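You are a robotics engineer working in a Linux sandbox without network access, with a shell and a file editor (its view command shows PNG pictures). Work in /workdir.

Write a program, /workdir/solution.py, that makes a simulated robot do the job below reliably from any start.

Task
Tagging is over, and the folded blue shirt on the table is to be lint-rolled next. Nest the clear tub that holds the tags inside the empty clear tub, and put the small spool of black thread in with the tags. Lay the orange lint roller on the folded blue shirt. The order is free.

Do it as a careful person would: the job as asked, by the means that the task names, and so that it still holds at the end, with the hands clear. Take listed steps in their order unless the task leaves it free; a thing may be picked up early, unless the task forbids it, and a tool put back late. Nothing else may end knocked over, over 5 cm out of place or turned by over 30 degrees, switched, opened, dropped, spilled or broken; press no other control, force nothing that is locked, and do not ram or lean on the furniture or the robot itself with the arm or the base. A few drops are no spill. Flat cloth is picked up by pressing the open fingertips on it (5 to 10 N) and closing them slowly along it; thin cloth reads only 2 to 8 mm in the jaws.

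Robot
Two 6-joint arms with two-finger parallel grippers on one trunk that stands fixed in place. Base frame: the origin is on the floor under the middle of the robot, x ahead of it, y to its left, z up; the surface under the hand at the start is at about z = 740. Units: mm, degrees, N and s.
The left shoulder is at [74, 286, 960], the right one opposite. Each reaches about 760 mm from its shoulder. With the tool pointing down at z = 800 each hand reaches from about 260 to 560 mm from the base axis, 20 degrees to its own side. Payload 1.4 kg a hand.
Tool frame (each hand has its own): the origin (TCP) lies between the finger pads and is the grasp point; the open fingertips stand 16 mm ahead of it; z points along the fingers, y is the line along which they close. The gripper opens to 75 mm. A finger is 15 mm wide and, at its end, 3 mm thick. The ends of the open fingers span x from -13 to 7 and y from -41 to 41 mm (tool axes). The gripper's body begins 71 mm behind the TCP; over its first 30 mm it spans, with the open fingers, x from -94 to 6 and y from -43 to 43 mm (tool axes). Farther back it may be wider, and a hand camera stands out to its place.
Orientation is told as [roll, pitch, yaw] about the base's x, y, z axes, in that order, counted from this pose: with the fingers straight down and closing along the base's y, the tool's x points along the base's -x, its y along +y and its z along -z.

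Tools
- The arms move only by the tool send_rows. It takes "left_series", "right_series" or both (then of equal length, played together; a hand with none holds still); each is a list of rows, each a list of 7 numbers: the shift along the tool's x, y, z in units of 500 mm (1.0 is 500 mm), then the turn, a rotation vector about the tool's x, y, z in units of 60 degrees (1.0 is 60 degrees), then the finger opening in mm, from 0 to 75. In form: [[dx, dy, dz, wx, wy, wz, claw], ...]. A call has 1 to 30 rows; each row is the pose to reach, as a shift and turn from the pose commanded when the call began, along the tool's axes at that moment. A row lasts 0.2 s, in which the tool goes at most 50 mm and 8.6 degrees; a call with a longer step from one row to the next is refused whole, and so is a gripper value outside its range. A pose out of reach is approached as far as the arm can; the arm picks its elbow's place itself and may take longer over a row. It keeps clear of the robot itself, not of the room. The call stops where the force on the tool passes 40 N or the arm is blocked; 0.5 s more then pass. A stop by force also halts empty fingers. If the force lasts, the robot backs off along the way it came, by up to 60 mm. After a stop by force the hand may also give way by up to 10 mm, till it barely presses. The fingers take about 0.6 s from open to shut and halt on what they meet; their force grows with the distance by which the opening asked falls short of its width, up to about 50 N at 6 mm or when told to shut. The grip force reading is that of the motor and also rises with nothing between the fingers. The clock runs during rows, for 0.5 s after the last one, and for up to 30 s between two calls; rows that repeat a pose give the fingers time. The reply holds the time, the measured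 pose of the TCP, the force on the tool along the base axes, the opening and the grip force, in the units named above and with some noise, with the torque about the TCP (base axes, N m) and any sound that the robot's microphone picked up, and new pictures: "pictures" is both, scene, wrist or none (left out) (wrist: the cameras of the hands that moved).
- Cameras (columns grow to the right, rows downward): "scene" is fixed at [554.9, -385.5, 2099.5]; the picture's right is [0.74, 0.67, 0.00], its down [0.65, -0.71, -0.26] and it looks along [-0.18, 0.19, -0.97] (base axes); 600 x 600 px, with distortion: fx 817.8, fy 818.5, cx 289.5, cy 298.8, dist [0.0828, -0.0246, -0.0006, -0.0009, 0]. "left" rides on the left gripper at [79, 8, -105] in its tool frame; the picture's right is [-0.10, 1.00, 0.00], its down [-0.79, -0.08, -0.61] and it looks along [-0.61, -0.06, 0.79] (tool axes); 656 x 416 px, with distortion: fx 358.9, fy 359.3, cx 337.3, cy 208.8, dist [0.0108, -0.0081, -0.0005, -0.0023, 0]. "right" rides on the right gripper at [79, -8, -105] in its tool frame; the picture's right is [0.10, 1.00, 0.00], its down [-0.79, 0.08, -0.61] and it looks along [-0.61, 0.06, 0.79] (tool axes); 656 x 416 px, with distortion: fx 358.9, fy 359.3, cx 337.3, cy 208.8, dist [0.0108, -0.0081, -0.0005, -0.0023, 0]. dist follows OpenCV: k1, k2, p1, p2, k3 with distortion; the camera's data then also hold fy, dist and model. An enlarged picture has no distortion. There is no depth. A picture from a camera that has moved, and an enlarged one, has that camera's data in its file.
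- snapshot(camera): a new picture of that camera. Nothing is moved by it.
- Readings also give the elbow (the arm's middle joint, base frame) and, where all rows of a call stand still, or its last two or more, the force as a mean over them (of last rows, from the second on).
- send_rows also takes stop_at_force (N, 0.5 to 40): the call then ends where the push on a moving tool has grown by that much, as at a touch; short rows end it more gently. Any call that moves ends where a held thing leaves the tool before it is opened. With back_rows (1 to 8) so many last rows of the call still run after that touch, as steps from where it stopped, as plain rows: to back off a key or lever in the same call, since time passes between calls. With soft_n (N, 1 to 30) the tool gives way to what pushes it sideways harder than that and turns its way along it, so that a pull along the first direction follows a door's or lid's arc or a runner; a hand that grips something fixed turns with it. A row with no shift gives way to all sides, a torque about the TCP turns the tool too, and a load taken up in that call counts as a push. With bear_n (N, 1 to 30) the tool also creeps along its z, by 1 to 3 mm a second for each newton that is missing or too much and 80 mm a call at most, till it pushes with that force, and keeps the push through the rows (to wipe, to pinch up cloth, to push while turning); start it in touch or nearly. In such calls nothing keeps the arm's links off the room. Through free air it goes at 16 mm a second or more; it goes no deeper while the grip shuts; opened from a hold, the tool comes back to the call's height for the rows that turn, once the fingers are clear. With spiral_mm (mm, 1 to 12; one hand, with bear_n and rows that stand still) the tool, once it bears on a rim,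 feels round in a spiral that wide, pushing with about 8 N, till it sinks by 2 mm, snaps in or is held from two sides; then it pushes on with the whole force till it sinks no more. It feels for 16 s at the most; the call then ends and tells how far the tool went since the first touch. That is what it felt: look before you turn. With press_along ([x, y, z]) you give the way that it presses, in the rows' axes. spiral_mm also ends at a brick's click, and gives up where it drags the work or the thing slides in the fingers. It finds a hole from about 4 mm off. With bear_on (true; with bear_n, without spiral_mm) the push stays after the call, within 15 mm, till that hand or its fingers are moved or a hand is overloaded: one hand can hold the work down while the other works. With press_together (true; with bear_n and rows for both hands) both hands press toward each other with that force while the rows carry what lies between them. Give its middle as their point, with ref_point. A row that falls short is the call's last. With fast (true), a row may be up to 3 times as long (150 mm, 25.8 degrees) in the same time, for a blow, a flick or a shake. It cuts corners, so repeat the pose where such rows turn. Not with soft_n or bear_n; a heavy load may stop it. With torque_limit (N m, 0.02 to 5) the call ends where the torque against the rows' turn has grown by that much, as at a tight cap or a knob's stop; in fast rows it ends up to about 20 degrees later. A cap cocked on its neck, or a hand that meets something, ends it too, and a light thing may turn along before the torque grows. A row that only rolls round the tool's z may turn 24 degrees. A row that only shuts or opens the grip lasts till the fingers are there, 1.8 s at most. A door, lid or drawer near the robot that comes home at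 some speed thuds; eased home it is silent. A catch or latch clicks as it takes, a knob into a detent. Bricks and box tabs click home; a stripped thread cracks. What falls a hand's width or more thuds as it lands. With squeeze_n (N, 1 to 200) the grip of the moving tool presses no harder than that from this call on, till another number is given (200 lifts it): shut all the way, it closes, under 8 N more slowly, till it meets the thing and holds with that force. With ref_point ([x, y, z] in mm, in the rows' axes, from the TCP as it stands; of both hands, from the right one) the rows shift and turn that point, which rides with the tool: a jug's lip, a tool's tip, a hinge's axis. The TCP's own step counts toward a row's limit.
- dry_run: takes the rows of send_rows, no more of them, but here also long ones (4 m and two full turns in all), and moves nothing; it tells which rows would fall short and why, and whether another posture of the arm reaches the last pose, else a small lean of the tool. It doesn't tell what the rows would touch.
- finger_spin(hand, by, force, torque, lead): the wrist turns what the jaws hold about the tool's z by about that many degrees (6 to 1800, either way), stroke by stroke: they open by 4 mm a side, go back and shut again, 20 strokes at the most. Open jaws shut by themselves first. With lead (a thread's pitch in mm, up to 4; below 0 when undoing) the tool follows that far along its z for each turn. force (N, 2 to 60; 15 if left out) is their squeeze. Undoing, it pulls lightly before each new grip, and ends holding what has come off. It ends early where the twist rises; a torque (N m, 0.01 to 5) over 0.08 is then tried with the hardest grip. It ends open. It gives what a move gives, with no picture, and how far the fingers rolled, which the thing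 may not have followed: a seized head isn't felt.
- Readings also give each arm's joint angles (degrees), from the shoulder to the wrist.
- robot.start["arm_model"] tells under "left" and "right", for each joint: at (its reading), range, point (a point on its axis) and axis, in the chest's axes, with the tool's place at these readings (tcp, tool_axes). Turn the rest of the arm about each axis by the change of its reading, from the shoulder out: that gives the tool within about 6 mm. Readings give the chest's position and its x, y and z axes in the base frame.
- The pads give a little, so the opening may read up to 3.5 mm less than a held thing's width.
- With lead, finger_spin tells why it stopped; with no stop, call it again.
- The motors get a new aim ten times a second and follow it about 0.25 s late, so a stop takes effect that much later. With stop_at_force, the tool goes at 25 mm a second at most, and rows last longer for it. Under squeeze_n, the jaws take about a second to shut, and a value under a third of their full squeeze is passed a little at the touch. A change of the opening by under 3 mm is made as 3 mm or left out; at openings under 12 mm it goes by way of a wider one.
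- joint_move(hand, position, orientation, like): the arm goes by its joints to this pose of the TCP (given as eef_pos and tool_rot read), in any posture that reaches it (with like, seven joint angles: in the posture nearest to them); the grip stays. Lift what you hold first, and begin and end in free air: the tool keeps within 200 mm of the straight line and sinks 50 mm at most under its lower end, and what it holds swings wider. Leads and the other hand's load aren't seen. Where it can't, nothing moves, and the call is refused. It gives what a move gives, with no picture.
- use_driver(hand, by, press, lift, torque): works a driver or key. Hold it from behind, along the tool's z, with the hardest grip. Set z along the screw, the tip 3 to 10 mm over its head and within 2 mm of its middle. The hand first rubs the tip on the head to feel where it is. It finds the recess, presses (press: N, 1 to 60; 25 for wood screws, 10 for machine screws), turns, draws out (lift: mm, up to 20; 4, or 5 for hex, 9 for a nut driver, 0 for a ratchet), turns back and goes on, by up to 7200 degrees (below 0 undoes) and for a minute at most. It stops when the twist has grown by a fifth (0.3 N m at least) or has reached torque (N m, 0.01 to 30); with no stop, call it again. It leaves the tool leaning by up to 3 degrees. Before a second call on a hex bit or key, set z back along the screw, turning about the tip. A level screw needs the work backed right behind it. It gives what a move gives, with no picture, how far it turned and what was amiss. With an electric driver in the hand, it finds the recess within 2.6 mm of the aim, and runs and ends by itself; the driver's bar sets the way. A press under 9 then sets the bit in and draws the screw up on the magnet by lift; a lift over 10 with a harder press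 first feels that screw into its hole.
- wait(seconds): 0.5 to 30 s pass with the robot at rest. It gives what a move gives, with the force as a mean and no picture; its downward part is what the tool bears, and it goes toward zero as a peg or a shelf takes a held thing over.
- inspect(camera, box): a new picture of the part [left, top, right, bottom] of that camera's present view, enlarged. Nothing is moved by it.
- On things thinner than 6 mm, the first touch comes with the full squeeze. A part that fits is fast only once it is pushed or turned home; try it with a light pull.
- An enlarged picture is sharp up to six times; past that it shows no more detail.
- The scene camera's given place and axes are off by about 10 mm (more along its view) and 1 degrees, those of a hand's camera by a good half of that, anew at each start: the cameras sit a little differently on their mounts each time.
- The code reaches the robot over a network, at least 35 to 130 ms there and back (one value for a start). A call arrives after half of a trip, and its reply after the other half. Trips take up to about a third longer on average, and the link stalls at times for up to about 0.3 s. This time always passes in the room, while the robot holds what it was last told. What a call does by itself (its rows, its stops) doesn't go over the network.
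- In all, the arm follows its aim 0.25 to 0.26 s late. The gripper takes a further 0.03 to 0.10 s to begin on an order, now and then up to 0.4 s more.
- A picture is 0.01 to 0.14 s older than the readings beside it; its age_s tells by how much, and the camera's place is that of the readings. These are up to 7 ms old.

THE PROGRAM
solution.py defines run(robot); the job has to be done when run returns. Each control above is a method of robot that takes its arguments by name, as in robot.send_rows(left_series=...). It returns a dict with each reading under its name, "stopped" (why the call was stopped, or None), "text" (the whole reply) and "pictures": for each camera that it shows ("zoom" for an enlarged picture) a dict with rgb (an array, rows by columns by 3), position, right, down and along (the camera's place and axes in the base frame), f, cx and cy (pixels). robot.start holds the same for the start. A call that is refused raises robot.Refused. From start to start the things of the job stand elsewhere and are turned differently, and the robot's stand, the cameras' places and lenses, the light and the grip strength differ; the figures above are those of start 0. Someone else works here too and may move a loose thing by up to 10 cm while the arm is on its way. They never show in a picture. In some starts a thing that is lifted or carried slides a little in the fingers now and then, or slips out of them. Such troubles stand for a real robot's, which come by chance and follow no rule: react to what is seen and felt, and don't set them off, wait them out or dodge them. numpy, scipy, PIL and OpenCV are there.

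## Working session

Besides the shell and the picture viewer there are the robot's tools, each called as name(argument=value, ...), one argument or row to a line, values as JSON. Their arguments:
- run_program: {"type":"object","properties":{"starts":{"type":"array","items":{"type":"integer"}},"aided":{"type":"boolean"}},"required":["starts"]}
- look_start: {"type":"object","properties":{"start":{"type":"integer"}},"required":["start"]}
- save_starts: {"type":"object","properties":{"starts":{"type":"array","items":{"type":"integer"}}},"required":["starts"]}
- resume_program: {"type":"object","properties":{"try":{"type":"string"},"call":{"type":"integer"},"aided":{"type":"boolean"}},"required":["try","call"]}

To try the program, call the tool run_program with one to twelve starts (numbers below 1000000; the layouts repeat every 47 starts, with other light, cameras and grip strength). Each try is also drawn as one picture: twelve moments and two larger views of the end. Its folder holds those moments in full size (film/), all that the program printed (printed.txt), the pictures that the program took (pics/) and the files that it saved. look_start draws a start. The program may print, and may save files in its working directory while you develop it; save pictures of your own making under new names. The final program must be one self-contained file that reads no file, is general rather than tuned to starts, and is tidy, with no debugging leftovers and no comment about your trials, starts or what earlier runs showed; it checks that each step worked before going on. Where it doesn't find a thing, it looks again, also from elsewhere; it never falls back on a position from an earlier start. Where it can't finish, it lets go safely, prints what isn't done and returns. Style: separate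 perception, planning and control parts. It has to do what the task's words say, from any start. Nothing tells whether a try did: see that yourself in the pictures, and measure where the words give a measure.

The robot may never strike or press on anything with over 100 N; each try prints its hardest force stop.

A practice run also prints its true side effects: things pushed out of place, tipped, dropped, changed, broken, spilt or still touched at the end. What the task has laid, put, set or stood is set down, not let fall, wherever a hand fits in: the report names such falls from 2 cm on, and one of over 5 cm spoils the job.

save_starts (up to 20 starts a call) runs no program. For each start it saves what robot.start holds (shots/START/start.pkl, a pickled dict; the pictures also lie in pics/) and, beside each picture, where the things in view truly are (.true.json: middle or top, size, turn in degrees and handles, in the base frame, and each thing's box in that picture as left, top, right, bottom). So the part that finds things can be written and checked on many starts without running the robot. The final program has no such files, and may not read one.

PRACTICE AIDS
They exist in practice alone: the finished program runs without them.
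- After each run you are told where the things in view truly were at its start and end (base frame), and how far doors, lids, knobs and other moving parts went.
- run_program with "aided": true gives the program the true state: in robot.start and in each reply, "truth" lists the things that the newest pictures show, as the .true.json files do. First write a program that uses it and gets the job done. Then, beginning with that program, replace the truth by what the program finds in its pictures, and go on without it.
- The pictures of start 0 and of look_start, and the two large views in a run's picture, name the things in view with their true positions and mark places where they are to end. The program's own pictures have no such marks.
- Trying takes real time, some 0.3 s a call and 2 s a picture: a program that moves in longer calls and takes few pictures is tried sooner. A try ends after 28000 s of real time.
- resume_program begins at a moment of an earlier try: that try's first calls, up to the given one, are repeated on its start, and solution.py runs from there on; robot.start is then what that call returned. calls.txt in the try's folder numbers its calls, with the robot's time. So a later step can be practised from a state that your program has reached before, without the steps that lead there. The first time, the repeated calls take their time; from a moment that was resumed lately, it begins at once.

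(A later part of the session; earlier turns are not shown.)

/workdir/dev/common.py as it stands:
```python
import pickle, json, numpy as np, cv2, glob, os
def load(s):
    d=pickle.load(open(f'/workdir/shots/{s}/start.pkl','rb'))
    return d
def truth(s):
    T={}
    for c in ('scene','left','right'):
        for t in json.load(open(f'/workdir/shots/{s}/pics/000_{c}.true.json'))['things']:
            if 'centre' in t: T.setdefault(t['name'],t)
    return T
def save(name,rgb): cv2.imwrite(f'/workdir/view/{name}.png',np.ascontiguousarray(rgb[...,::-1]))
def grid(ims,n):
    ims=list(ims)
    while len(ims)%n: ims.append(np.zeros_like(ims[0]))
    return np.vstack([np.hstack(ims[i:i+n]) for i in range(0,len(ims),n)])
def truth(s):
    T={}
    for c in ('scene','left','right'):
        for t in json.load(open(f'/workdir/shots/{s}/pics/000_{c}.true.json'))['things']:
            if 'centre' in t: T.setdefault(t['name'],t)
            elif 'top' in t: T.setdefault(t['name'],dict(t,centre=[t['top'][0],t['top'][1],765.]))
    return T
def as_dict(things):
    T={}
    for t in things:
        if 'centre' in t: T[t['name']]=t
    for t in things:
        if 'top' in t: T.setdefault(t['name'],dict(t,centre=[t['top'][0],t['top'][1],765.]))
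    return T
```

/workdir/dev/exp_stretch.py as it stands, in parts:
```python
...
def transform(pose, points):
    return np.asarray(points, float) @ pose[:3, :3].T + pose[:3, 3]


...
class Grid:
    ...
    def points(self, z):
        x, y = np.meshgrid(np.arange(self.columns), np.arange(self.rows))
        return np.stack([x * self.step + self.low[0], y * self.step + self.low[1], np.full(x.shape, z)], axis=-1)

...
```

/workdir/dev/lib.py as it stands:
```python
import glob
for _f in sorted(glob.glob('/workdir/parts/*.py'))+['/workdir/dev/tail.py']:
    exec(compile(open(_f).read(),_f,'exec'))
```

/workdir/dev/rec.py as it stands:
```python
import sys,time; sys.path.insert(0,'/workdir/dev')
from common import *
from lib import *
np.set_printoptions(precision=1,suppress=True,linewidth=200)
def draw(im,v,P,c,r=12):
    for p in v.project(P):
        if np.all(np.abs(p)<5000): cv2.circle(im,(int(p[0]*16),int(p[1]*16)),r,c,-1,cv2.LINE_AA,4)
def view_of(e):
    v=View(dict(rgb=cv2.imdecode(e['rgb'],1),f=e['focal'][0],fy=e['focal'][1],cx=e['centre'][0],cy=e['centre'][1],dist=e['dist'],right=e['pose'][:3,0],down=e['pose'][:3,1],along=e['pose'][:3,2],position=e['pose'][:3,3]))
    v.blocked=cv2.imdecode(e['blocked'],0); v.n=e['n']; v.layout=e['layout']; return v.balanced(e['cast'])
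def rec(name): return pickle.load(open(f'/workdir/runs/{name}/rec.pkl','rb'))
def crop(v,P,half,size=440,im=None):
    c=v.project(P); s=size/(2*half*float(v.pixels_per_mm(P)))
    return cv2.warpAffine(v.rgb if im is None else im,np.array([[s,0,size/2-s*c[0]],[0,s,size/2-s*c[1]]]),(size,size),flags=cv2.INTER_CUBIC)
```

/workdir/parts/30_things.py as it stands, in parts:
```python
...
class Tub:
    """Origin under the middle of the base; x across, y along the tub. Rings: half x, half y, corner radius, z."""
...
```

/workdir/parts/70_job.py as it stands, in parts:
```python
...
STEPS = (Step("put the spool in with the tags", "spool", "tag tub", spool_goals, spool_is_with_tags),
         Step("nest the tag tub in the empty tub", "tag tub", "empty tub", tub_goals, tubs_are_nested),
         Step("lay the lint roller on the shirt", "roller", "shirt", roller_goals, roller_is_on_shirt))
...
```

```bash
cd /workdir; cat parts/40_kin.py; grep -h -E "^@[0-9]+ (down|seated|plan tag)" runs/02[0-6]*/log.txt | cut -c1-110 | awk '/plan tag/{p=$0; next} /down/{d=d" "$3" "$4" "$5} /seated/{print substr(p,1,60), "|", d, "|", $0; d=""}' | cut -c1-260
```

```text
# ======================================================================================
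# Planning: the arms
# ======================================================================================

class Kinematics:
    """Closed-form inverse kinematics of one arm: a swivel, three parallel hinges, a side hinge, a roll."""

    JOINTS = [0, 1, 3, 4, 5, 6]
    DAMPING = 20.0

    def __init__(self, start, hand):
        model = start["arm_model"][hand]
        chest = make_pose(np.array(start["chest axes"], float).T, start["chest position"])
        points = transform(chest, model["point"])[self.JOINTS]
        axes = unit(np.array(model["axis"], float)[self.JOINTS] @ chest[:3, :3].T)
        tool = chest @ make_pose(np.array(model["tool_axes"], float).T, model["tcp"])
        self.limits = rad(np.array(model["range"], float)[self.JOINTS])
        self.base = points[0, :2]
        self.shoulder = np.array([np.linalg.norm(points[1, :2] - self.base), points[1, 2]])
        self.upper_arm = np.linalg.norm(points[2] - points[1])
        self.forearm = np.linalg.norm(points[3] - points[2])
        wrist = points[5] + axes[5] * ((points[4] - points[5]) @ axes[5])
        self.wrist_link = np.linalg.norm(wrist - points[3])
        self.wrist_in_tool = transform(inverse(tool), wrist)
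        outward = unit(np.append(points[3, :2] - self.base, 0.0))
        across = np.cross(UP, outward)
        side_axis = unit(np.cross(across, tool[:3, 2]))
        own_axes = np.array([UP, across, across, across, -side_axis, tool[:3, 2]])
        self.signs = np.sign(np.sum(own_axes * axes, axis=1))
        angles = self._angles(tool[None])[0][0]
        self.zero = wrap(rad(np.array(model["at"], float)[self.JOINTS]) - self.signs * angles)

    def _angles(self, poses):
        tool_y, tool_z = poses[:, :3, 1], poses[:, :3, 2]
        wrist = poses[:, :3, :3] @ self.wrist_in_tool + poses[:, :3, 3]
        offset = wrist[:, :2] - self.base
        swivel = np.arctan2(offset[:, 1], offset[:, 0])
        outward = np.stack([np.cos(swivel), np.sin(swivel), 0 * swivel], axis=1)
        across = np.cross(UP, outward)
        link_pitch = np.arctan2(-tool_z[:, 2], np.sum(tool_z * outward, axis=1))
        out = np.linalg.norm(offset, axis=1) - self.wrist_link * np.cos(link_pitch) - self.shoulder[0]
        up = wrist[:, 2] + self.wrist_link * np.sin(link_pitch) - self.shoulder[1]
        span = np.hypot(out, up)
        a, b = self.upper_arm, self.forearm
        bend = np.arccos(np.clip((span ** 2 - a * a - b * b) / (2 * a * b), -1.0, 1.0))
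        lift = np.arctan2(-up, out) - np.arctan2(b * np.sin(bend), a + b * np.cos(bend))
        side = np.arcsin(np.clip(np.sum(tool_z * across, axis=1), -1.0, 1.0))
        side_axis = unit(np.cross(across, tool_z))
        unrolled_y = np.cross(tool_z, side_axis)
        roll = np.arctan2(-np.sum(tool_y * side_axis, axis=1), np.sum(tool_y * unrolled_y, axis=1))
        angles = np.stack([swivel, lift, bend, link_pitch - lift - bend, side, roll], axis=1)
        return angles, a + b - span

    def solve(self, poses):
        """Joint angles for tool poses, and how much farther the arm could stretch at each."""
        angles, spare = self._angles(np.asarray(poses).reshape(-1, 4, 4))
        middle = self.limits.mean(axis=1)
        return wrap(self.signs * angles + self.zero - middle) + middle, spare

    def margin(self, poses):
        """Room left to the nearest limit, in mm of stretch or degrees of a joint; below zero is out of reach."""
        joints, spare = self.solve(poses)
        room = np.minimum(joints - self.limits[:, 0], self.limits[:, 1] - joints)
        return np.minimum(np.degrees(room.min(axis=1)), spare)

    def within_reach(self, pose):
        """The pose, drawn toward the arm's base and down if it lies just out of reach."""
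        inward = unit(np.append(self.base - pose[:2, 3], 0.0)) - 0.5 * UP
        poses = np.array([shifted(pose, distance * inward) for distance in np.arange(25.0)])
        return poses[np.argmax(self.margin(poses) > 1.5)]

    def readings(self, pose):
        return np.insert(np.degrees(self.solve(pose)[0][0]), 2, 0.0).tolist()

    def _hinges(self, poses):
        """At each pose: the arm's outward direction, and the places of its three parallel hinges."""
        swivel, lift, bend = self._angles(poses)[0].T[:3, :, None]
        outward = np.hstack([np.cos(swivel), np.sin(swivel), 0 * swivel])
        shoulder = np.append(self.base, self.shoulder[1]) + self.shoulder[0] * outward
        elbow = shoulder + self.upper_arm * (np.cos(lift) * outward - np.sin(lift) * UP)
        wrist = elbow + self.forearm * (np.cos(lift + bend) * outward - np.sin(lift + bend) * UP)
        return outward, shoulder, elbow, wrist

    def stretch(self, poses):
        """At each pose: the line from the shoulder to the last parallel hinge, and the elbow's distance from it."""
        _, shoulder, elbow, hinge = self._hinges(poses)
        return hinge - shoulder, np.linalg.norm(np.cross(elbow - shoulder, unit(hinge - shoulder)), axis=1)

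    def elbow_turns(self, poses, lengthenings):
        """How far the robot's control straightens the elbow when it means to lengthen the arm by so much."""
        levers = self.stretch(poses)[1]
        return lengthenings * levers / (levers ** 2 + self.DAMPING ** 2)

    def jacobians(self, poses):
        """At each pose: the shift and turn of the tool, in base axes, for a turn of each joint."""
        outward, shoulder, elbow, hinge = self._hinges(poses)
        across, tool_z = np.cross(UP, outward), poses[:, :3, 2]
        foot, wrist = shoulder - self.shoulder[0] * outward, poses[:, :3, :3] @ self.wrist_in_tool + poses[:, :3, 3]
        axes = np.stack([UP + 0 * outward, across, across, across, unit(np.cross(tool_z, across)), tool_z], axis=1)
        arms = poses[:, None, :3, 3] - np.stack([foot, shoulder, elbow, hinge, wrist, wrist], axis=1)
        return np.concatenate([np.cross(axes, arms), axes], axis=2).transpose(0, 2, 1) * self.signs


class Calibration:
    """How the tool's true pose on the table map differs from its reading.

    The difference is a small shift, turn and scale of the map and, for each arm, an offset of each joint, an offset of
    the tool on the wrist, and the sag of the hinges. The arm's errors turn the tool everywhere, but leave its place
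    as read at one pose in the middle of its work. All are learnt from the located pictures; one that disagrees with
    the rest counts little.
    """

    MIDDLE, ARM_MIDDLE = np.array([450.0, 0.0, TABLE_Z]), np.array([380.0, 0.0, TABLE_Z + 20.0])
    NOISE = np.concatenate([[1.0] * 3, rad([0.18] * 3)])
    MAP_SPREAD = np.concatenate([[30.0, 30.0, 1.6], rad([0.6, 0.6, 1.0]), [0.003]])
    ARM_SPREAD = np.concatenate([rad([0.5, 0.8, 0.5, 3.0, 1.4, 2.4]), [1.2, 1.2, 3.3], rad([0.4] * 3),
                                 rad([0.15, 0.05, 0.4]) / 100])

    def __init__(self, kinematics):
        self.kinematics = kinematics
        self.spread = np.concatenate([self.MAP_SPREAD, self.ARM_SPREAD, self.ARM_SPREAD])
        self.expected = self.values = np.zeros(len(self.spread))
        self.seen, self.seen_base = {}, None
        self.at_middle = {hand: arm.jacobians(tool_pose(np.append(arm.base, 0.0) + self.ARM_MIDDLE)[None])[0]
                          for hand, arm in kinematics.items()}

    def anchor(self, base):
        """Takes in where the robot's base frame is seen to be on the map."""
        self.seen_base = base
        self.expected[:6] = step_between(make_pose(position=self.MIDDLE), base @ make_pose(position=self.MIDDLE))
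        self.spread[[0, 1, 5]] = 2.0, 3.0, rad(0.2)

    def _slopes(self, hand, reads):
        slopes, arms = np.zeros((len(reads), 6, len(self.spread))), reads[:, :3, 3] - self.MIDDLE
        slopes[:, :, :6] = np.eye(6)
        slopes[:, :3, 3:6] = np.cross(arms[:, None], np.eye(3))
        slopes[:, :3, 6] = arms
        own = slopes[:, :, len(self.MAP_SPREAD) + len(self.ARM_SPREAD) * HANDS.index(hand):]
        own[:, :, :6] = jacobians = self.kinematics[hand].jacobians(reads)
        own[:, :3, :6] -= self.at_middle[hand][:3]
        own[:, :3, 6:9] = own[:, 3:, 9:12] = reads[:, :3, :3]
        own[:, :, 12:15] = jacobians[:, :, 1:4] * own[:, 2:3, 1:4]
        return slopes

    def lengthenings(self, hand, reads):
        """By how much the arm has to be longer than it reads, for the tool's place to be true in the middle."""
        first = len(self.MAP_SPREAD) + len(self.ARM_SPREAD) * HANDS.index(hand)
        return -unit(self.kinematics[hand].stretch(reads)[0]) @ self.at_middle[hand][:3] @ self.values[first:first + 6]

    def _shortfalls(self, hand, reads):
        """The part of the error that isn't linear: an arm near full stretch comes out shorter than it is meant to."""
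        spans, levers = self.kinematics[hand].stretch(reads)
        wanted = self.lengthenings(hand, reads)
        turns = self.kinematics[hand].elbow_turns(reads, wanted)
        shifts = unit(spans) * (turns * levers - wanted)[:, None] - spans * turns[:, None] ** 2 / 8
        return np.hstack([shifts, 0 * shifts])

    def learn(self, hand, reads, trues):
        """Takes in all poses that this hand's tool has been seen at, with their readings."""
        self.seen[hand] = reads, np.array([step_between(*pair) for pair in zip(reads, trues)])
        slopes = np.concatenate([self._slopes(side, poses) for side, (poses, _) in self.seen.items()])
        slopes, weights = slopes / self.NOISE[:, None], np.ones(len(slopes))
        for _ in range(8):
            errors = np.concatenate([steps - self._shortfalls(side, poses)
                                     for side, (poses, steps) in self.seen.items()]) / self.NOISE
            normal = np.einsum("n,nij,nik->jk", weights, slopes, slopes) + np.diag(self.spread ** -2)
            pull = np.einsum("n,nij,ni->j", weights, slopes, errors) + self.expected / self.spread ** 2
            self.values = np.linalg.solve(normal, pull)
            weights = 1 / (1 + np.mean((errors - slopes @ self.values) ** 2, axis=1) / 3)

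    def true_pose(self, hand, read):
        return stepped(read, (self._slopes(hand, read[None]) @ self.values + self._shortfalls(hand, read[None]))[0])

    def read_poses(self, hand, trues, rounds=3):
        trues = np.asarray(trues).reshape(-1, 4, 4)
        reads = inverse(self.base()) @ trues
        for _ in range(rounds):
            reads = stepped(trues, -self._slopes(hand, reads) @ self.values)
            places = reads[:, :3, 3].copy()
            for _ in range(rounds + 1):
                reads[:, :3, 3] = places - self._shortfalls(hand, reads)[:, :3]
        return reads

    def base(self):
        """The robot's base frame on the map."""
        if self.seen_base is not None:
            return self.seen_base
        rotation = turn(self.values[3:6])
        return make_pose(rotation, self.values[:3] + self.MIDDLE - rotation @ self.MIDDLE)

    def margin(self, hand, poses):
        """The arm's room to its limits, as read and in truth, at true poses of the tool in an array of any shape."""
        arm = self.kinematics[hand]
        as_read, in_truth = arm.margin(self.read_poses(hand, poses, 1)), arm.margin(inverse(self.base()) @ poses)
        return np.minimum(as_read, in_truth + 2.0).reshape(np.shape(poses)[:-2])
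@50 plan tag tub right Nesting False 3.2 5.5 tilt 34.3 [533. |  [-0.9 1.1 0.2] [-1.1 1.6 1.0] | @81 seated [-1.1 2.8 1.1] 0.36
@53 plan tag tub right Nesting False 1.13 5.5 tilt 20.5 [462 |  [2.9 -2.5 4.3] [4.2 -1.4 3.1] [-1.5 -0.6 -1.8] [-1.3 0.4 -0.8] | @84 seated [-1.3 0.8 -1.2] 0.33
@51 plan tag tub left Nesting False 0.09 5.5 tilt 13.0 [448. |  [2.8 -1.7 -0.1] [-1.3 -2.3 -3.1] [-1.8 0.9 -0.6] | @82 seated [-1.5 0.5 -1.8] 1.02
@53 plan tag tub right Nesting False 0.01 5.5 tilt 13.0 [483 |  [2.6 -2.7 0.4] [-0.3 0.5 -1.7] [-2.0 3.1 1.3] | @82 seated [-5.7 3.2 1.1] 4.3
@53 plan tag tub left Nesting False 0.23 5.5 tilt 15.2 [457. |  [1.5 -1.4 -1.0] [-0.2 0.3 -1.0] [-2.4 0.4 -0.9] | @80 seated [-2.3 -0.1 -1.8] 0.42
@57 plan tag tub left Nesting False 0.24 5.5 tilt 15.2 [279. |  [4.1 -1.3 -0.5] [-1.1 0.3 -3.1] [-0.9 2.0 -2.6] | @84 seated [-1.5 4.2 -1.1] 2.65
@144 plan tag tub left Nesting False 1.64 5.5 tilt 20.5 [439 |  [-2.2 0.7 -0.6] [-1.6 1.0 -1.6] [0.8 -1.4 0.9] | @175 seated [0.7 -1.5 0.2] 1.03
@118 plan tag tub right Nesting False 0.35 5.5 tilt 30.2 [36 |  [7.3 0.1 9.7] [2.8 -1.7 -1.6] [-1.9 -0.8 -0.4] [0.8 -0.7 0.9] [-0.0 -0.7 -0.9] [6.7 -4.8 3.2] [8.0 -4.2 1.7] [0.9 0.1 -0.4] [1.3 -0.2 -2.3] [-1.3 0.6 -3.1] [-0.8 0.6 -0.4] | @153 seated [-1.0 0.5 
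@148 plan tag tub left Nesting False 2.61 5.5 tilt 27.1 [521 |  [2.3 -0.2 -2.4] [0.2 -0.5 -2.1] [0.8 -1.7 1.0] | @175 seated [-0.9 11.5 -7.1] 11.8
@148 plan tag tub left Nesting False 2.61 5.5 tilt 27.1 [521 |  [2.1 -1.9 1.5] | @190 seated [0.4 10.3 -7.6] 10.9
@148 plan tag tub left Nesting False 2.61 5.5 tilt 27.1 [521 |  [7.5 -1.8 5.9] [3.1 -2.3 0.4] | @206 seated [4.9 -8.7 6.9] 7.0
@232 plan tag tub left Nesting False 1.62 5.5 tilt 27.1 [517 |  [5.4 -6.1 7.7] [5.4 -6.1 6.9] [0.0 -1.1 -0.1] | @260 seated [0.6 -1.5 -0.1] 0.34
@125 plan tag tub left Nesting False 0.01 5.5 tilt 13.9 [270 |  [1.6 -0.1 0.1] [-0.1 -1.1 -2.1] [1.4 1.0 -0.1] | @160 seated [-0.6 8.4 3.4] 8.4
@125 plan tag tub left Nesting False 0.01 5.5 tilt 13.9 [270 |  [0.1 -1.3 -1.7] | @177 seated [-0.2 -1.1 -1.4] 0.80
@132 plan tag tub right Nesting False 0.16 5.5 tilt 15.2 [36 |  [0.4 -0.8 -0.2] [1.1 -1.0 2.6] [0.1 2.6 2.0] | @162 seated [0.6 3.0 2.1] 0.42
@86 plan tag tub left Nesting False 0.00 5.5 tilt 13.0 [422. |  [0.5 0.8 -4.7] [-1.6 -0.4 0.3] [0.5 0.8 -0.4] | @117 seated [0.4 0.6 -0.8] 0.19
@55 plan tag tub left Nesting False 0.16 5.5 tilt 13.0 [312. |  [0.3 0.3 -1.2] [-0.8 0.4 2.1] [0.3 0.6 1.8] [-1.4 -0.4 -0.9] | @85 seated [-1.5 -0.7 -1.1] 0.43
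@61 plan tag tub right Nesting False 0.41 5.5 tilt 15.2 [412 |  [-0.8 -0.5 -2.6] [-1.5 0.8 -2.6] [-1.1 2.5 -0.3] | @88 seated [-0.3 2.1 -0.8] 0.19
@54 plan tag tub left Nesting False 4.2 5.5 tilt 41.7 [421.3 |  [0.0 -2.0 -0.6] [-0.2 0.7 -1.6] [1.4 -1.0 1.5] | @83 seated [1.9 -1.0 1.1] 0.65
@55 plan tag tub left Nesting False 1.08 5.5 tilt 15.2 [412. |  [6.6 -2.3 3.5] [8.1 -2.7 0.3] [-0.0 -0.3 1.6] [0.0 1.1 -0.5] | @82 seated [0.5 2.0 -0.6] 0.46
@54 plan tag tub left Nesting False 10.1 5.5 tilt 41.7 [356. |  [1.6 -1.3 7.8] [5.3 -0.5 7.2] [-0.0 -0.2 -2.3] [-0.2 0.2 2.8] [0.2 -1.7 2.0] [1.8 -0.0 0.1] | @84 seated [-0.1 -2.1 -0.0] 0.41
@63 plan tag tub left Nesting False 1.83 5.5 tilt 15.2 [422. |  [2.3 -1.0 3.0] [0.8 -2.4 1.7] [-0.5 -0.5 -0.2] [3.8 -1.9 0.8] | @92 seated [5.0 -2.9 1.9] 1.32
@53 plan tag tub left Nesting False 4.3 5.5 tilt 41.7 [436.8 |  [8.8 -4.7 8.0] [8.7 -5.2 6.1] [0.5 -0.6 -1.0] [2.9 -4.0 4.8] [4.6 -2.8 5.1] | @83 seated [2.2 5.1 2.9] 7.6
@52 plan tag tub left Nesting False 10.8 5.5 tilt 41.7 [356. |  [8.7 -10.0 18.6] [7.3 -9.1 15.1] [3.2 -1.0 2.5] [3.3 -0.9 2.2] [-0.5 0.5 -4.9] [0.0 -1.1 -2.0] | @83 seated [2.3 -2.0 -3.8] 0.86
@52 plan tag tub left Nesting False 10.8 5.5 tilt 41.7 [356. |  [0.8 1.0 -1.2] | @101 seated [0.5 0.1 -1.4] 0.35
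@51 plan tag tub right Nesting False 0.01 5.5 tilt 13.0 [367 |  [2.0 -3.0 2.7] [2.1 -1.2 -0.0] [-0.8 1.0 -1.4] [-0.2 0.6 -2.4] | @83 seated [-1.2 0.1 -4.9] 0.68
@51 plan tag tub right Nesting False 0.01 5.5 tilt 13.0 [367 |  [-0.8 0.4 -2.1] | @98 seated [-0.7 -0.2 -2.2] 0.60
@52 plan tag tub left Nesting False 4.3 5.5 tilt 41.7 [436.8 |  [-0.6 -1.3 -0.0] [-1.0 0.2 -2.3] [-0.4 -0.5 -4.1] | @82 seated [-1.6 0.6 -5.7] 0.43
@52 plan tag tub left Nesting False 4.3 5.5 tilt 41.7 [436.8 |  [0.7 -4.8 5.0] [1.6 -2.8 3.1] | @98 seated [0.8 0.8 12.3] 4.9
@52 plan tag tub left Nesting False 4.3 5.5 tilt 41.7 [436.8 |  [3.2 -3.5 8.8] [2.1 -5.0 6.0] | @115 seated [1.5 -3.9 13.9] 5.2
@145 plan tag tub right Nesting False 1.91 5.5 tilt 20.5 [47 |  [10.4 -13.4 18.4] [12.6 -12.6 15.9] [-1.6 0.9 -3.0] | @172 seated [-3.1 1.2 -3.0] 0.55
@54 plan tag tub left Nesting False 6.8 5.5 tilt 34.3 [414.8 |  [0.6 1.4 2.1] [0.3 -0.2 1.7] [-2.5 -0.7 -1.1] [1.6 3.1 6.7] [3.3 2.7 3.2] | @83 seated [4.9 9.7 7.3] 5.9
@54 plan tag tub left Nesting False 6.8 5.5 tilt 34.3 [414.8 |  [-2.7 5.7 5.4] [-3.8 3.3 0.6] | @101 seated [-4.7 7.8 9.1] 5.9
@54 plan tag tub left Nesting False 6.8 5.5 tilt 34.3 [414.8 |  [3.3 4.0 6.8] [2.2 2.9 2.5] | @119 seated [1.3 4.8 8.2] 4.3
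@239 plan tag tub left Nesting False 0.72 5.5 tilt 20.5 [489 |  [2.2 -2.7 2.6] [3.4 -2.5 1.5] [-1.9 0.2 -1.9] [3.5 -0.2 -0.6] [0.9 0.7 -1.1] | @269 seated [0.8 1.7 -0.6] 0.65
@52 plan tag tub left Nesting False 4.3 5.5 tilt 41.7 [436.3 |  [-0.1 0.3 -1.3] [0.9 -0.6 -1.9] | @81 seated [2.1 -0.0 -4.1] 0.74
@52 plan tag tub left Nesting False 4.3 5.5 tilt 41.7 [436.3 |  [8.8 -5.3 16.3] [8.3 -6.5 13.2] | @99 seated [9.6 -7.1 14.1] 4.7
@52 plan tag tub left Nesting False 4.3 5.5 tilt 41.7 [436.3 |  [2.7 -0.7 6.8] [3.3 -2.0 1.6] | @116 seated [4.1 -3.1 1.8] 1.17
@129 plan tag tub left Nesting False 0.20 5.5 tilt 11.0 [473 |  [-0.0 -0.1 -1.2] | @161 seated [-1.8 -0.7 0.3] 1.12
```

```bash
cd /workdir/dev; cat > t91.py <<'EOF'
from rec import *
ims=[]
for name,ns in (('026_start85',(81,92,99,116)),('026_start48',(77,83))):
    st,calls,LOG=rec(name)
    for e in LOG:
        if e['kind']=='look' and e['n'] in ns:
            v=view_of(e); im=v.rgb.copy(); L=e['layout']
            draw(im,v,transform(L['empty tub'],Tub.DENSE_EDGES.points[:800:6]),(255,0,0),14)
            cv2.putText(im,'%s %d'%(name,e['n']),(10,25),0,.6,(255,255,255),2); ims.append(im)
save('a',grid(ims,2))
EOF
python3 t91.py
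```

```text
Traceback (most recent call last):
  File "/workdir/dev/t91.py", line 8, in <module>
    draw(im,v,transform(L['empty tub'],Tub.DENSE_EDGES.points[:800:6]),(255,0,0),14)
                        ~^^^^^^^^^^^^^
TypeError: 'NoneType' object is not subscriptable
```

View /workdir/view/a.png

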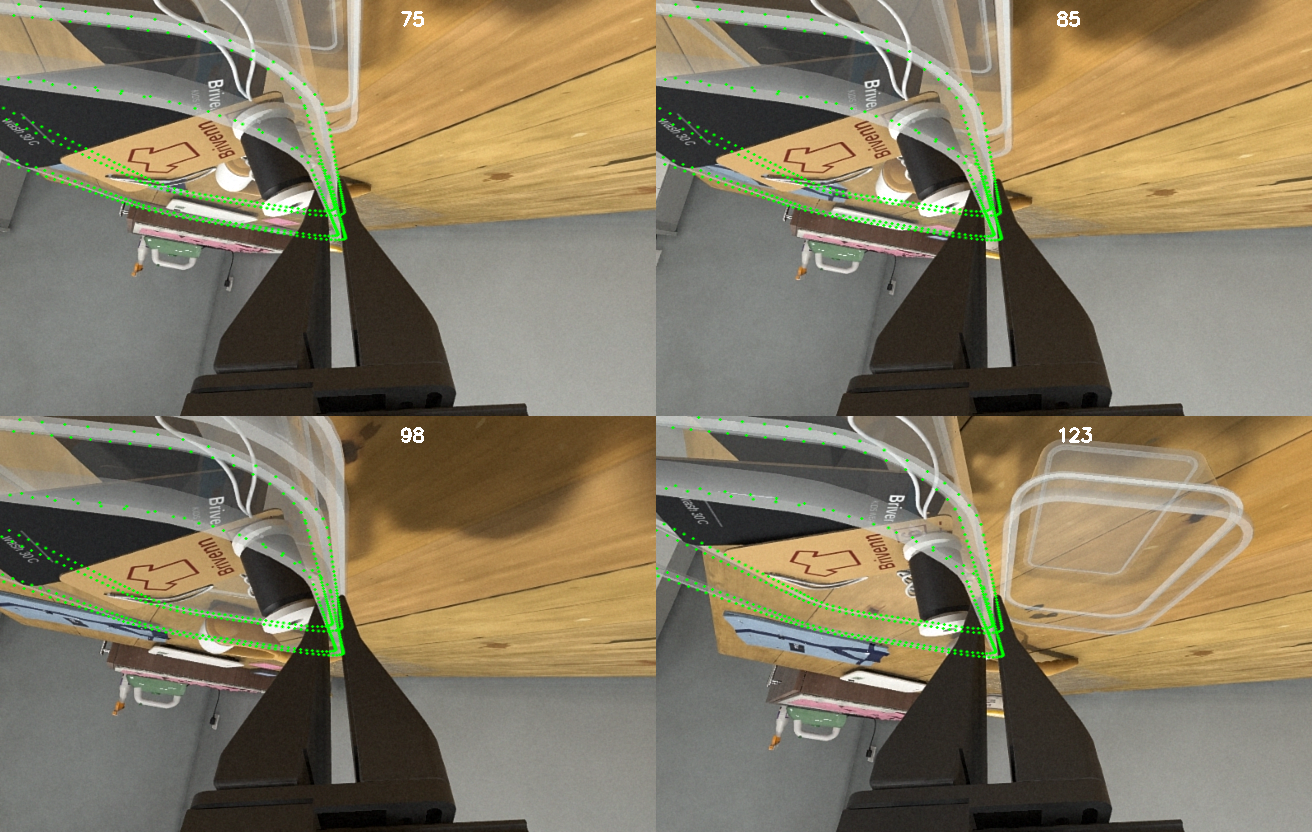

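```bash
cd /workdir/dev; cat > t91.py <<'EOF'
from rec import *
ims=[]
for name,ns in (('026_start85',(81,92,99,116)),('026_start48',(77,83))):
    st,calls,LOG=rec(name)
    for e in LOG:
        if e['kind']=='layout': L=e['layout']
        if e['kind']=='look' and e['n'] in ns:
            v=view_of(e); im=v.rgb.copy()
            draw(im,v,transform(L['empty tub'],Tub.DENSE_EDGES.points[:400:4]),(255,0,0),18)
            cv2.putText(im,'%s %d'%(name,e['n']),(410,25),0,.6,(255,255,255),2); ims.append(im)
save('a',grid(ims,2))
EOF
python3 t91.py
```

```text
(no output)
```

View /workdir/view/a.png

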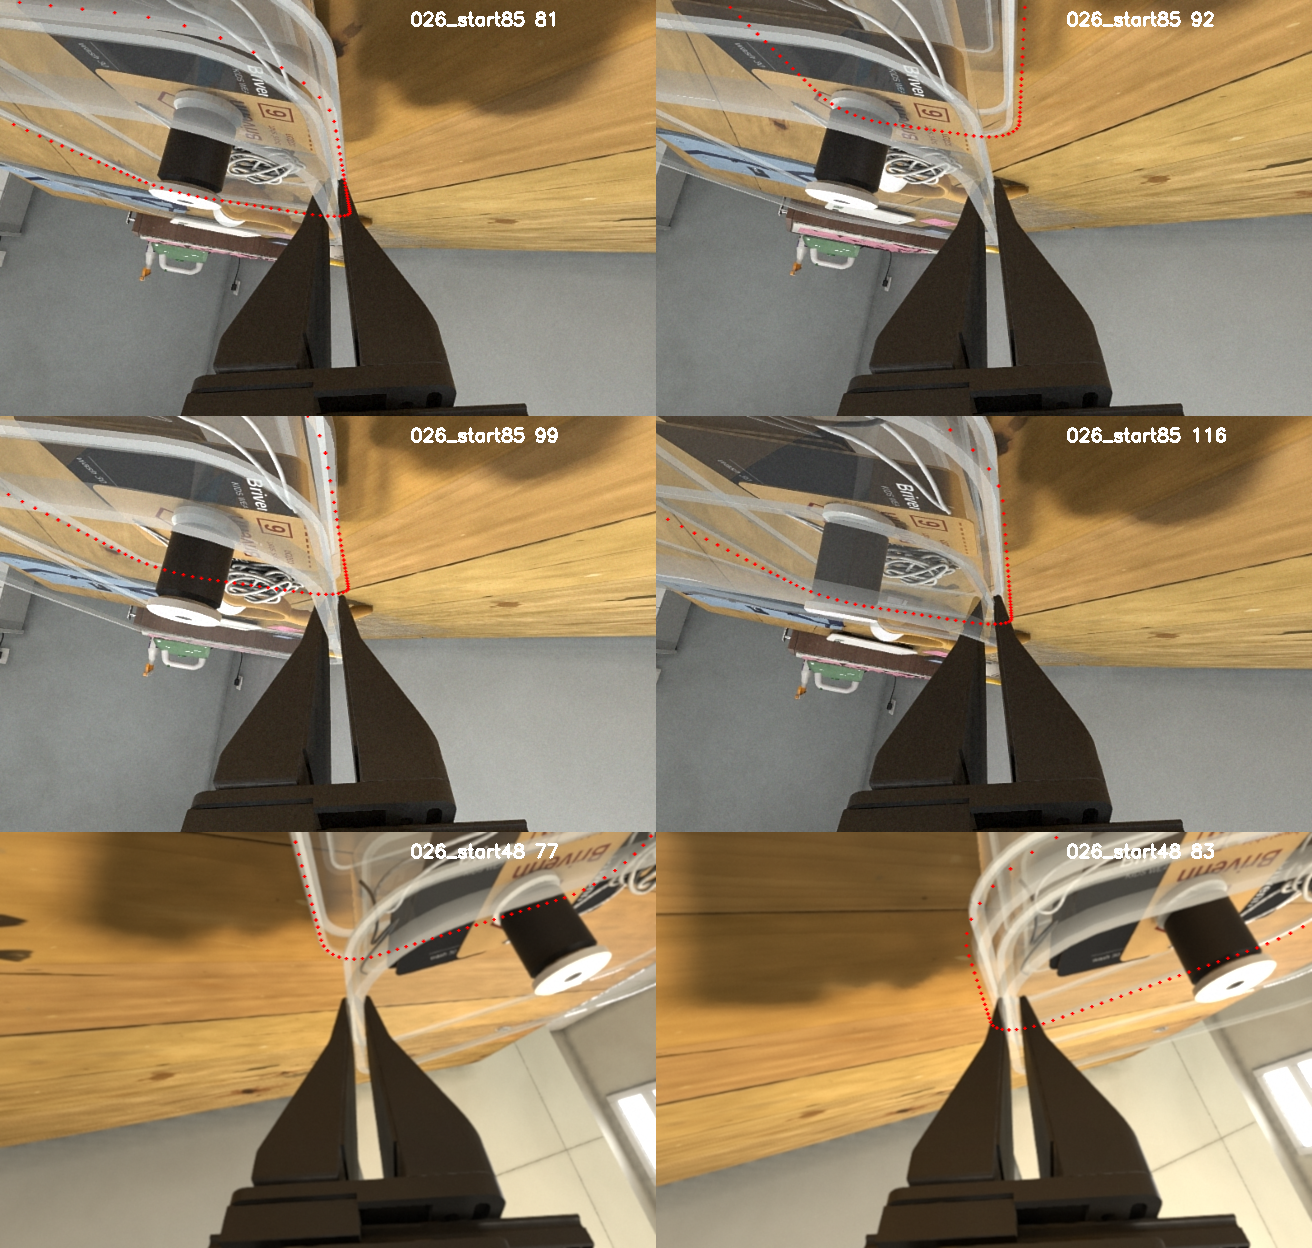

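```bash
cd /workdir/dev; cat t15.py; cat lay.py; cat t81.py; sed -n '/^def tubs_are_nested/,/^def /p;/^def confirm/,/^def /p' ../parts/35_layout.py
```

```text
from lay import *
import sys
for s in ([int(a) for a in sys.argv[1:]] or range(40)):
    st=load(s); C=Calibration({h:Kinematics(st,h) for h in HANDS}); L=true_layout(s); line=f'{s:2d}'; t=time.time()
    for S in STEPS:
        n,tg=S.thing,S.target
        if tg in BODIES and Planner(C,L,tg,None).is_caught(L[tg]):
            P=SlidePlanner(C,L,tg,None); p=next(P.plans(L[tg],nearby_goals(tg,L[tg],P.platform,lambda x:np.ones(len(x),bool))),None)
            print('slide',p and (p.hand,p.cost,p.goal[:3,3]-L[tg][:3,3],np.degrees(gap_between(p.goal,L[tg])[1]),clearance(transform(p.goal,BODIES[tg]),P.platform),p.path[0][:3,3]))
            L[tg]=p.goal
        P=Planner(C,L,n,tg); p=next(P.plans(L[n],S.goals(L)),None)
        if p is None: line+=f' | {n[:3]} NONE {L[n][:2,3].round()} {np.degrees(yaw_of(L[n])):.0f}'; continue
        T0=L[n]@p.grasp.tool; T1=p.goal@p.grasp.tool
        line+=f' | {n[:3]} {p.hand[0]} c{p.cost:4.1f} w{p.grasp.width:2.0f} tilt{np.degrees(np.arccos(min(1,-T0[2,2]))):3.0f} m{C.margin(p.hand,T0):3.0f}{C.margin(p.hand,T1):3.0f} z{max(q[2,3] for q in p.path)-T0[2,3]:4.0f}'
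        L[n]=p.goal
    if 'NONE' in line or s in (1,2,3,4,7,9,10,12,14,16,26,31,37,38) or sys.argv[1:]: print(line,'%.1fs'%(time.time()-t))
from rec import *
def true_layout(s):
    T=truth(s); L={}
    for n,k in (('tag tub','tag tub'),('empty tub','lower plastic tub')): L[n]=flat_pose(*T[k]['centre'][:2],rad(T[k]['yaw']))
    L['spool']=Spool.standing(*T['thread spool']['centre'][:2]); t=T['lint roller']; L['roller']=flat_pose(*t['centre'][:2],rad(t['yaw']-90))@flat_pose(-86,0,0,0)
    c=np.array(T['folded blue shirt']['centre'][:2]); L['shirt']=Shirt(c+rounded_outline(125,110,15,0,24)[0][:,:2]@turn([0,0,-.35])[:2,:2].T)
    return L
# Monte Carlo: does a plan exist after a thing was moved or dropped?
from lay import *
from scipy.optimize import minimize
from multiprocessing import Pool
def rest(pose,lower):
    """sinks a tub by small turns and shifts to a local minimum of its middle's height"""
    mid=flat_pose(0,0,0,12.); p=Tub.rested(pose[None],lower[None])[0]; r=np.random.default_rng(0)
    for it in range(60):
        P=stepped(np.tile(p@mid,(60,1,1)),r.normal(size=(60,6))*[1,1,0,.03,.03,.004])@inverse(mid); P=Tub.rested(P,np.tile(lower,(60,1,1)))
        z=(P@mid)[:,2,3]+0.35*np.linalg.norm((P@mid-p@mid)[:,:2,3],axis=1); k=np.argmin(z)
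        if z[k]<(p@mid)[2,3] and tilt_of(P[k])<rad(35): p=P[k]
    return p
def verdict(C,L,S):
    v=verdict1(C,L,S,1.0)
    if v[0]!='N': return v
    v=verdict1(C,L,S,0.35)
    return v if v[0]=='N' else 'tight '+v
def verdict1(C,L,S,room):
    start=L[S.thing]
    for n in (S.thing,S.target):
        if n in BODIES and Planner(C,L,n,None).is_caught(L[n]): return 'slide'
    P=Planner(C,L,S.thing,S.target,room=room); goals=S.goals(L)
    if next(P.plans(start,goals),None): return 'ok'
    t=L[S.target]; t=t.middle() if S.target=='shirt' else t[:2,3]
    bare=lambda x:(L['shirt'].depth_of(x)<-14)&(x[:,0]>200)&(x[:,0]<750)
    first=False
    for plan in itertools.islice(Planner(C,L,S.thing,None,room=room).plans(start,table_goals(S.thing,start,t,bare)),30):
        first=True
        if next(P.plans(plan.goal,goals),None): return 'relay'
    return 'NO2' if first else 'NOPICK'
def one(s):
    st=load(s); C=Calibration({h:Kinematics(st,h) for h in HANDS}); L0=true_layout(s); r=np.random.default_rng(s+int(sys.argv[1])); out=[]
    def free(L,n): return clearance(transform(L[n],BODIES[n]),blocks_of(L,set(L)-{n}-cargo_of(L,n)))>0
    def moved(n,far,yaw):
        while True:
            a,d=r.uniform(0,6.28),r.uniform(.5,1)*far; L=dict(L0); L[n]=stepped(L0[n],np.array([d*np.cos(a),d*np.sin(a),0,0,0,r.uniform(-yaw,yaw)]))
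            if free(L,n) and not Planner(C,L,n,None).is_caught(L[n]): return L
    for kind in sys.argv[2:]:
        if kind in ('spool','roller','tag'): n=kind.replace('tag','tag tub'); L=moved(n,100,.3); S=[x for x in STEPS if x.thing==n][0]
        elif kind=='lying':
            S=STEPS[0]
            while True:
                L=dict(L0); p=blend(L0['spool'],L0['tag tub'],r.uniform(0,.8))[:2,3]+r.normal(size=2)*25; L['spool']=Spool.lying(*p,r.uniform(0,3.14))
                if free(L,'spool') and not is_inside(L['spool'],L['tag tub']): break
        else:
            S=STEPS[1]; L=dict(L0); e=L0['empty tub']; e=min((e,e@flat_pose(0,0,np.pi,0)),key=lambda g:gap_between(g,L0['tag tub'])[1])
            L['tag tub']=rest(blend(e,L0['tag tub'],r.uniform(15,150)/gap_between(e,L0['tag tub'])[0]),e); L['spool']=L['tag tub']@Spool.lying(r.uniform(-25,25),r.uniform(-50,50),r.uniform(0,3),8.)
        v=verdict(C,L,S); out.append((kind,v,s,L))
    return out
if __name__=='__main__':
    R=sum(Pool(2).map(one,range(40),1),[]); import collections
    print(sorted(collections.Counter((k,v) for k,v,_,_ in R).items())); pickle.dump([x for x in R if x[1][0]=='N'],open('noplan.pkl','wb'))
    for k,v,s,L in R:
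        n={'lying':'spool','tag':'tag tub','heap':'tag tub'}.get(k,k)
        if v[0]=='N': print(k,v,s,L[n][:3,3].round(),'yaw %.0f tilt %.0f'%(np.degrees(yaw_of(L[n])),np.degrees(tilt_of(L[n]))),'room %.0f'%clearance(transform(L[n],BODIES[n]),blocks_of(L,set(L)-{n}-cargo_of(L,n))))
def confirm(view, name, layout):
    """The thing's exact pose if a hand's view shows it about where the layout has it, else None."""
    pose, (kind, least) = layout[name], {"spool": (Spool, 0.55), "roller": (Roller, 0.55)}.get(name, (Tub, 0.8))
    if name == "tag tub" and Tub.is_askew(pose) and "empty tub" in layout:
        fit = Tub.fit_pair(view, [pose], layout["empty tub"], 9.0)[0]
    else:
        fit = kind.fit(view, pose, 12.0)
    note("confirm", name, (inverse(pose) @ fit.pose)[:3, 3], np.degrees(gap_between(pose, fit.pose)[1]), fit.share, fit.in_view)
    if kind is not Roller:
        least -= 0.12 * is_near(fit.pose, pose, 4.0, 2.0)
        return across_sight(view, name, pose, fit.pose) if fit.share > least and fit.in_view > 0.2 else None
    note("handle", Roller.handle_evidence(view, pose))
    if fit.share > least and fit.in_view > 0.6:
        return shifted(pose, fit.pose[:3, 3] - pose[:3, 3])
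    return pose if Roller.frame_shows(view, pose) else None


def tubs_are_nested(layout):
def tubs_are_nested(layout):
    x, y, z = transform(inverse(layout["empty tub"]), layout["tag tub"][:3, 3])
    return np.hypot(x, y) < 8.0 and z < Tub.NESTED_RISE + 5.0 and tilt_of(layout["tag tub"]) < rad(5)


def spool_is_with_tags(layout):
```

```bash
cd /workdir; cat parts/35_layout.py
```

```text
# ======================================================================================
# Perception: the layout, a dict from each thing's name to its pose (for the shirt, its outline)
# ======================================================================================

WORK_AREA = Grid([30.0, -820.0], [980.0, 780.0], 2.0)
BODIES = {"tag tub": Tub.body(), "empty tub": Tub.body(), "spool": Spool.body(), "roller": Roller.body()}


def bodies_of(layout):
    return [transform(pose, BODIES[name]) for name, pose in layout.items() if name in BODIES]


def grid_around(pose, half):
    return Grid(pose[:2, 3] - half, pose[:2, 3] + half, 2.0)


def best_fit(fits, least):
    good = [fit for fit in fits if fit.share > least and fit.in_view > 0.3]
    return max(good, key=lambda fit: fit.share, default=None)


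def find_level_tubs(view, grid):
    """The tubs that stand level, singly or nested, and how well the picture bears out the one with the tags."""
    found, fits, share = {}, [], 0.0
    for pose in Tub.places(view, grid):
        single = Tub.fit(view, pose, 20.0)
        if Tub.dark_share(view, single.pose) < 0.08:
            fits.append((single, {"empty tub": single.pose}))
        else:
            nest = Tub.match(view, pose, 20.0, (0.0, Tub.NESTED_RISE))
            fits += [(single, {"tag tub": single.pose}),
                     (nest, {"empty tub": nest.pose, "tag tub": raised(nest.pose, Tub.NESTED_RISE)})]
    note("tubs", [(list(tubs), fit.pose[:2, 3], fit.share, fit.in_view) for fit, tubs in fits if fit.share > 0.7])
    fits = [(fit, tubs) for fit, tubs in fits if fit.share > max(0.8, 1.0 - 0.3 * fit.in_view) and fit.in_view > 0.35]
    nest_bonus = 0.04 * (grid is WORK_AREA and all("tag tub" in tubs for _, tubs in fits))
    for fit, tubs in sorted(fits, key=lambda item: -item[0].share - nest_bonus * len(item[1])):
        if all(gap_between(fit.pose, pose)[0] > 110.0 for pose in found.values()) and not set(tubs) & set(found):
            found.update(tubs)
            share = fit.share if "tag tub" in tubs else share
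    return found, share


def find_tubs(view, grid, before):
    """Both tubs. Unless they plainly stand apart, a tag tub that lies askew is looked for as well."""
    found, share = find_level_tubs(view, grid)
    likely, nested = {**before, **found}, len(found) == 2 and tubs_are_nested(found)
    if not {"tag tub", "empty tub"} <= set(likely) or (len(found) == 2 and share > 0.85 and not nested):
        return found
    guesses = [levelled(likely["tag tub"])]
    if not nested:
        guesses += [pose for pose in Tub.places(view, grid) if Tub.dark_share(view, pose) > 0.08]
    upper, lower = Tub.fit_pair(view, guesses, likely["empty tub"], 38.0)
    note("pair", upper.pose[:3, 3], np.degrees(tilt_of(upper.pose)), upper.share, upper.in_view, lower.pose[:2, 3], lower.share, lower.in_view)
    if nested and (upper.share < share + 0.07 or upper.pose[2, 3] < TABLE_Z + Tub.NESTED_RISE + 6.0):
        return found
    if upper.share > max(share + 0.04, 0.78) and upper.in_view > 0.35 and Tub.dark_share(view, upper.pose) > 0.08:
        found["tag tub"] = upper.pose
        if lower.share > 0.75:
            found["empty tub"] = lower.pose
    return found


def is_inside(spool, tub):
    x, y, _ = transform(inverse(tub), spool[:3, 3])
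    return rounded_distance(x, y, *Tub.FLANGE_IN[:3]) < -6.0


def seen_through(view, tub, spool):
    """The spool's pose; if the view shows it within the tub's outline, moved along the line of sight onto the tags."""
    eye, place = transform(inverse(tub), [view.pose[:3, 3], spool[:3, 3]])
    share = (Tub.TAGS_Z + Spool.RADIUS - place[2]) / (eye[2] - place[2])
    on_tags = shifted(spool, share * (view.pose[:3, 3] - spool[:3, 3]))
    return on_tags if is_inside(on_tags, tub) else spool


def find_spool(view, grid, tub):
    """On the table, or on the tags in the tub."""
    fits = Spool.search(view, grid)
    if tub is not None:
        floor = tub @ flat_pose(0.0, 0.0, 0.0, Tub.TAGS_Z - TABLE_Z)
        inside = [Fit(floor @ fit.pose, fit.share, fit.in_view)
                  for fit in Spool.search(view.in_frame(floor), grid_around(np.eye(4), 120.0))]
        fits = [Fit(seen_through(view, tub, fit.pose), fit.share - 0.05, fit.in_view) for fit in fits]
        fits += [fit for fit in inside if is_inside(fit.pose, tub)]
    note("spool", [(fit.pose[:3, 3], Spool.stands(fit.pose), fit.share) for fit in sorted(fits, key=lambda fit: -fit.share)[:3]])
    fit = best_fit(fits, 0.66)
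    return {"spool": fit.pose} if fit else {}


def find_roller(view, grid):
    fit = best_fit([fit for fit in Roller.search(view, grid) if Roller.handle_evidence(view, fit.pose) > 0.13], 0.62)
    note("roller", fit and (fit.pose[:2, 3], fit.share, Roller.handle_evidence(view, fit.pose)))
    return {"roller": fit.pose} if fit else {}


def find_things(view, grid, names, before):
    """Those of the named things that the view shows within the grid; `before` is the layout as last known."""
    found = find_tubs(view, grid, before) if {"tag tub", "empty tub"} & set(names) else {}
    if "spool" in names:
        found.update(find_spool(view, grid, {**before, **found}.get("tag tub")))
    if "roller" in names:
        found.update(find_roller(view, grid))
    if "shirt" in names:
        found["shirt"] = Shirt.search(view, grid, found.get("roller"))
    return {name: pose for name, pose in found.items() if pose is not None}


def across_sight(view, name, known, seen):
    """The seen pose without its shift along the line of sight, which an error in the camera's height makes large."""
    points = transform(seen, BODIES[name])
    shown = view.sees(view.project(points))
    sight = unit(np.average(points, axis=0, weights=shown + 0.01) - view.pose[:3, 3])
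    note("sight", np.degrees(np.arcsin(-sight[2])), (seen - known)[:3, 3] @ sight * sight)
    return shifted(seen, (known - seen)[:3, 3] @ sight * sight * [1.0, 1.0, 0.0])


def confirm(view, name, layout):
    """The thing's exact pose if a hand's view shows it about where the layout has it, else None."""
    pose, (kind, least) = layout[name], {"spool": (Spool, 0.55), "roller": (Roller, 0.55)}.get(name, (Tub, 0.8))
    if name == "tag tub" and Tub.is_askew(pose) and "empty tub" in layout:
        fit = Tub.fit_pair(view, [pose], layout["empty tub"], 9.0)[0]
    else:
        fit = kind.fit(view, pose, 12.0)
    note("confirm", name, (inverse(pose) @ fit.pose)[:3, 3], np.degrees(gap_between(pose, fit.pose)[1]), fit.share, fit.in_view)
    if kind is not Roller:
        least -= 0.12 * is_near(fit.pose, pose, 4.0, 2.0)
        return across_sight(view, name, pose, fit.pose) if fit.share > least and fit.in_view > 0.2 else None
    note("handle", Roller.handle_evidence(view, pose))
    if fit.share > least and fit.in_view > 0.6:
        return shifted(pose, fit.pose[:3, 3] - pose[:3, 3])
    return pose if Roller.frame_shows(view, pose) else None


def tubs_are_nested(layout):
    x, y, z = transform(inverse(layout["empty tub"]), layout["tag tub"][:3, 3])
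    return np.hypot(x, y) < 8.0 and z < Tub.NESTED_RISE + 5.0 and tilt_of(layout["tag tub"]) < rad(5)


def spool_is_with_tags(layout):
    return is_inside(layout["spool"], layout["tag tub"])


def roller_is_on_shirt(layout):
    return layout["shirt"].depth_of(transform(layout["roller"], Roller.FEET)).min() > 5.0


class SceneCamera:
    """The fixed camera. Its first survey sets the map that all poses refer to."""

    PART = 0.35

    def __init__(self, robot):
        self.robot, self.lens = robot, View(robot.start["pictures"]["scene"])
        self.size = np.array([self.lens.width, self.lens.height])
        self.view = self.cast = self.table = self.base = None

    def _enlarged(self, corner):
        """A part of the picture; its upper left corner is given in shares of the whole."""
        corner = np.clip(corner, 0.0, 1.0 - self.PART)
        box = np.rint([corner * self.size, (corner + self.PART) * self.size]).astype(int)
        return self.robot.inspect(camera="scene", box=box.ravel().tolist())["pictures"]["zoom"]

    def glance(self, pose):
        """An enlarged view of what lies round this pose."""
        view = View(self._enlarged(self.lens.project(pose[:3, 3], self.view.pose) / self.size - self.PART / 2))
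        view.pose = self.view.pose
        return view.balanced(self.cast)

    def survey(self, before):
        """The layout as the whole picture, enlarged part by part, shows it; `before` is the layout as last known."""
        corners = itertools.product(np.linspace(0.0, 1.0 - self.PART, 3), repeat=2)
        view = stitch([self._enlarged(corner) for corner in corners])
        if self.view is None:
            self.cast = colour_cast(view)
            heights = (Tub.seeming_height(view, pose) for pose in Tub.places(view.balanced(self.cast), WORK_AREA))
            heights = list(itertools.islice(filter(None, heights), 2)) or [TABLE_Z]
            view.pose = raised(view.pose, TABLE_Z - np.mean(heights))
            self.base = Platform.search(view)
        else:
            view.balanced(self.cast).pose = self.view.pose
        layout = find_things(view, WORK_AREA, THINGS, before)
        self.view, self.table = view, TableMap(view, bodies_of(layout))
        return layout

    def bare_table(self, room, lifted=np.zeros((0, 3))):
        """A test of which points lie over bare table, with that much room, once the body `lifted` is gone."""
        bare = wood_mask(self.view).astype(np.uint8)
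        gone = np.zeros_like(bare)
        fill_hull(self.view, gone, lifted)
        bare, seen = WORK_AREA.render(self.view, bare | cv2.dilate(gone, disc(6)), TABLE_Z)
        bare = cv2.morphologyEx(bare * seen, cv2.MORPH_CLOSE, disc(2))
        bare = cv2.erode(bare, disc(room / WORK_AREA.step), borderValue=0)
        return lambda points: sample(bare, WORK_AREA.cells(points)) > 0
```

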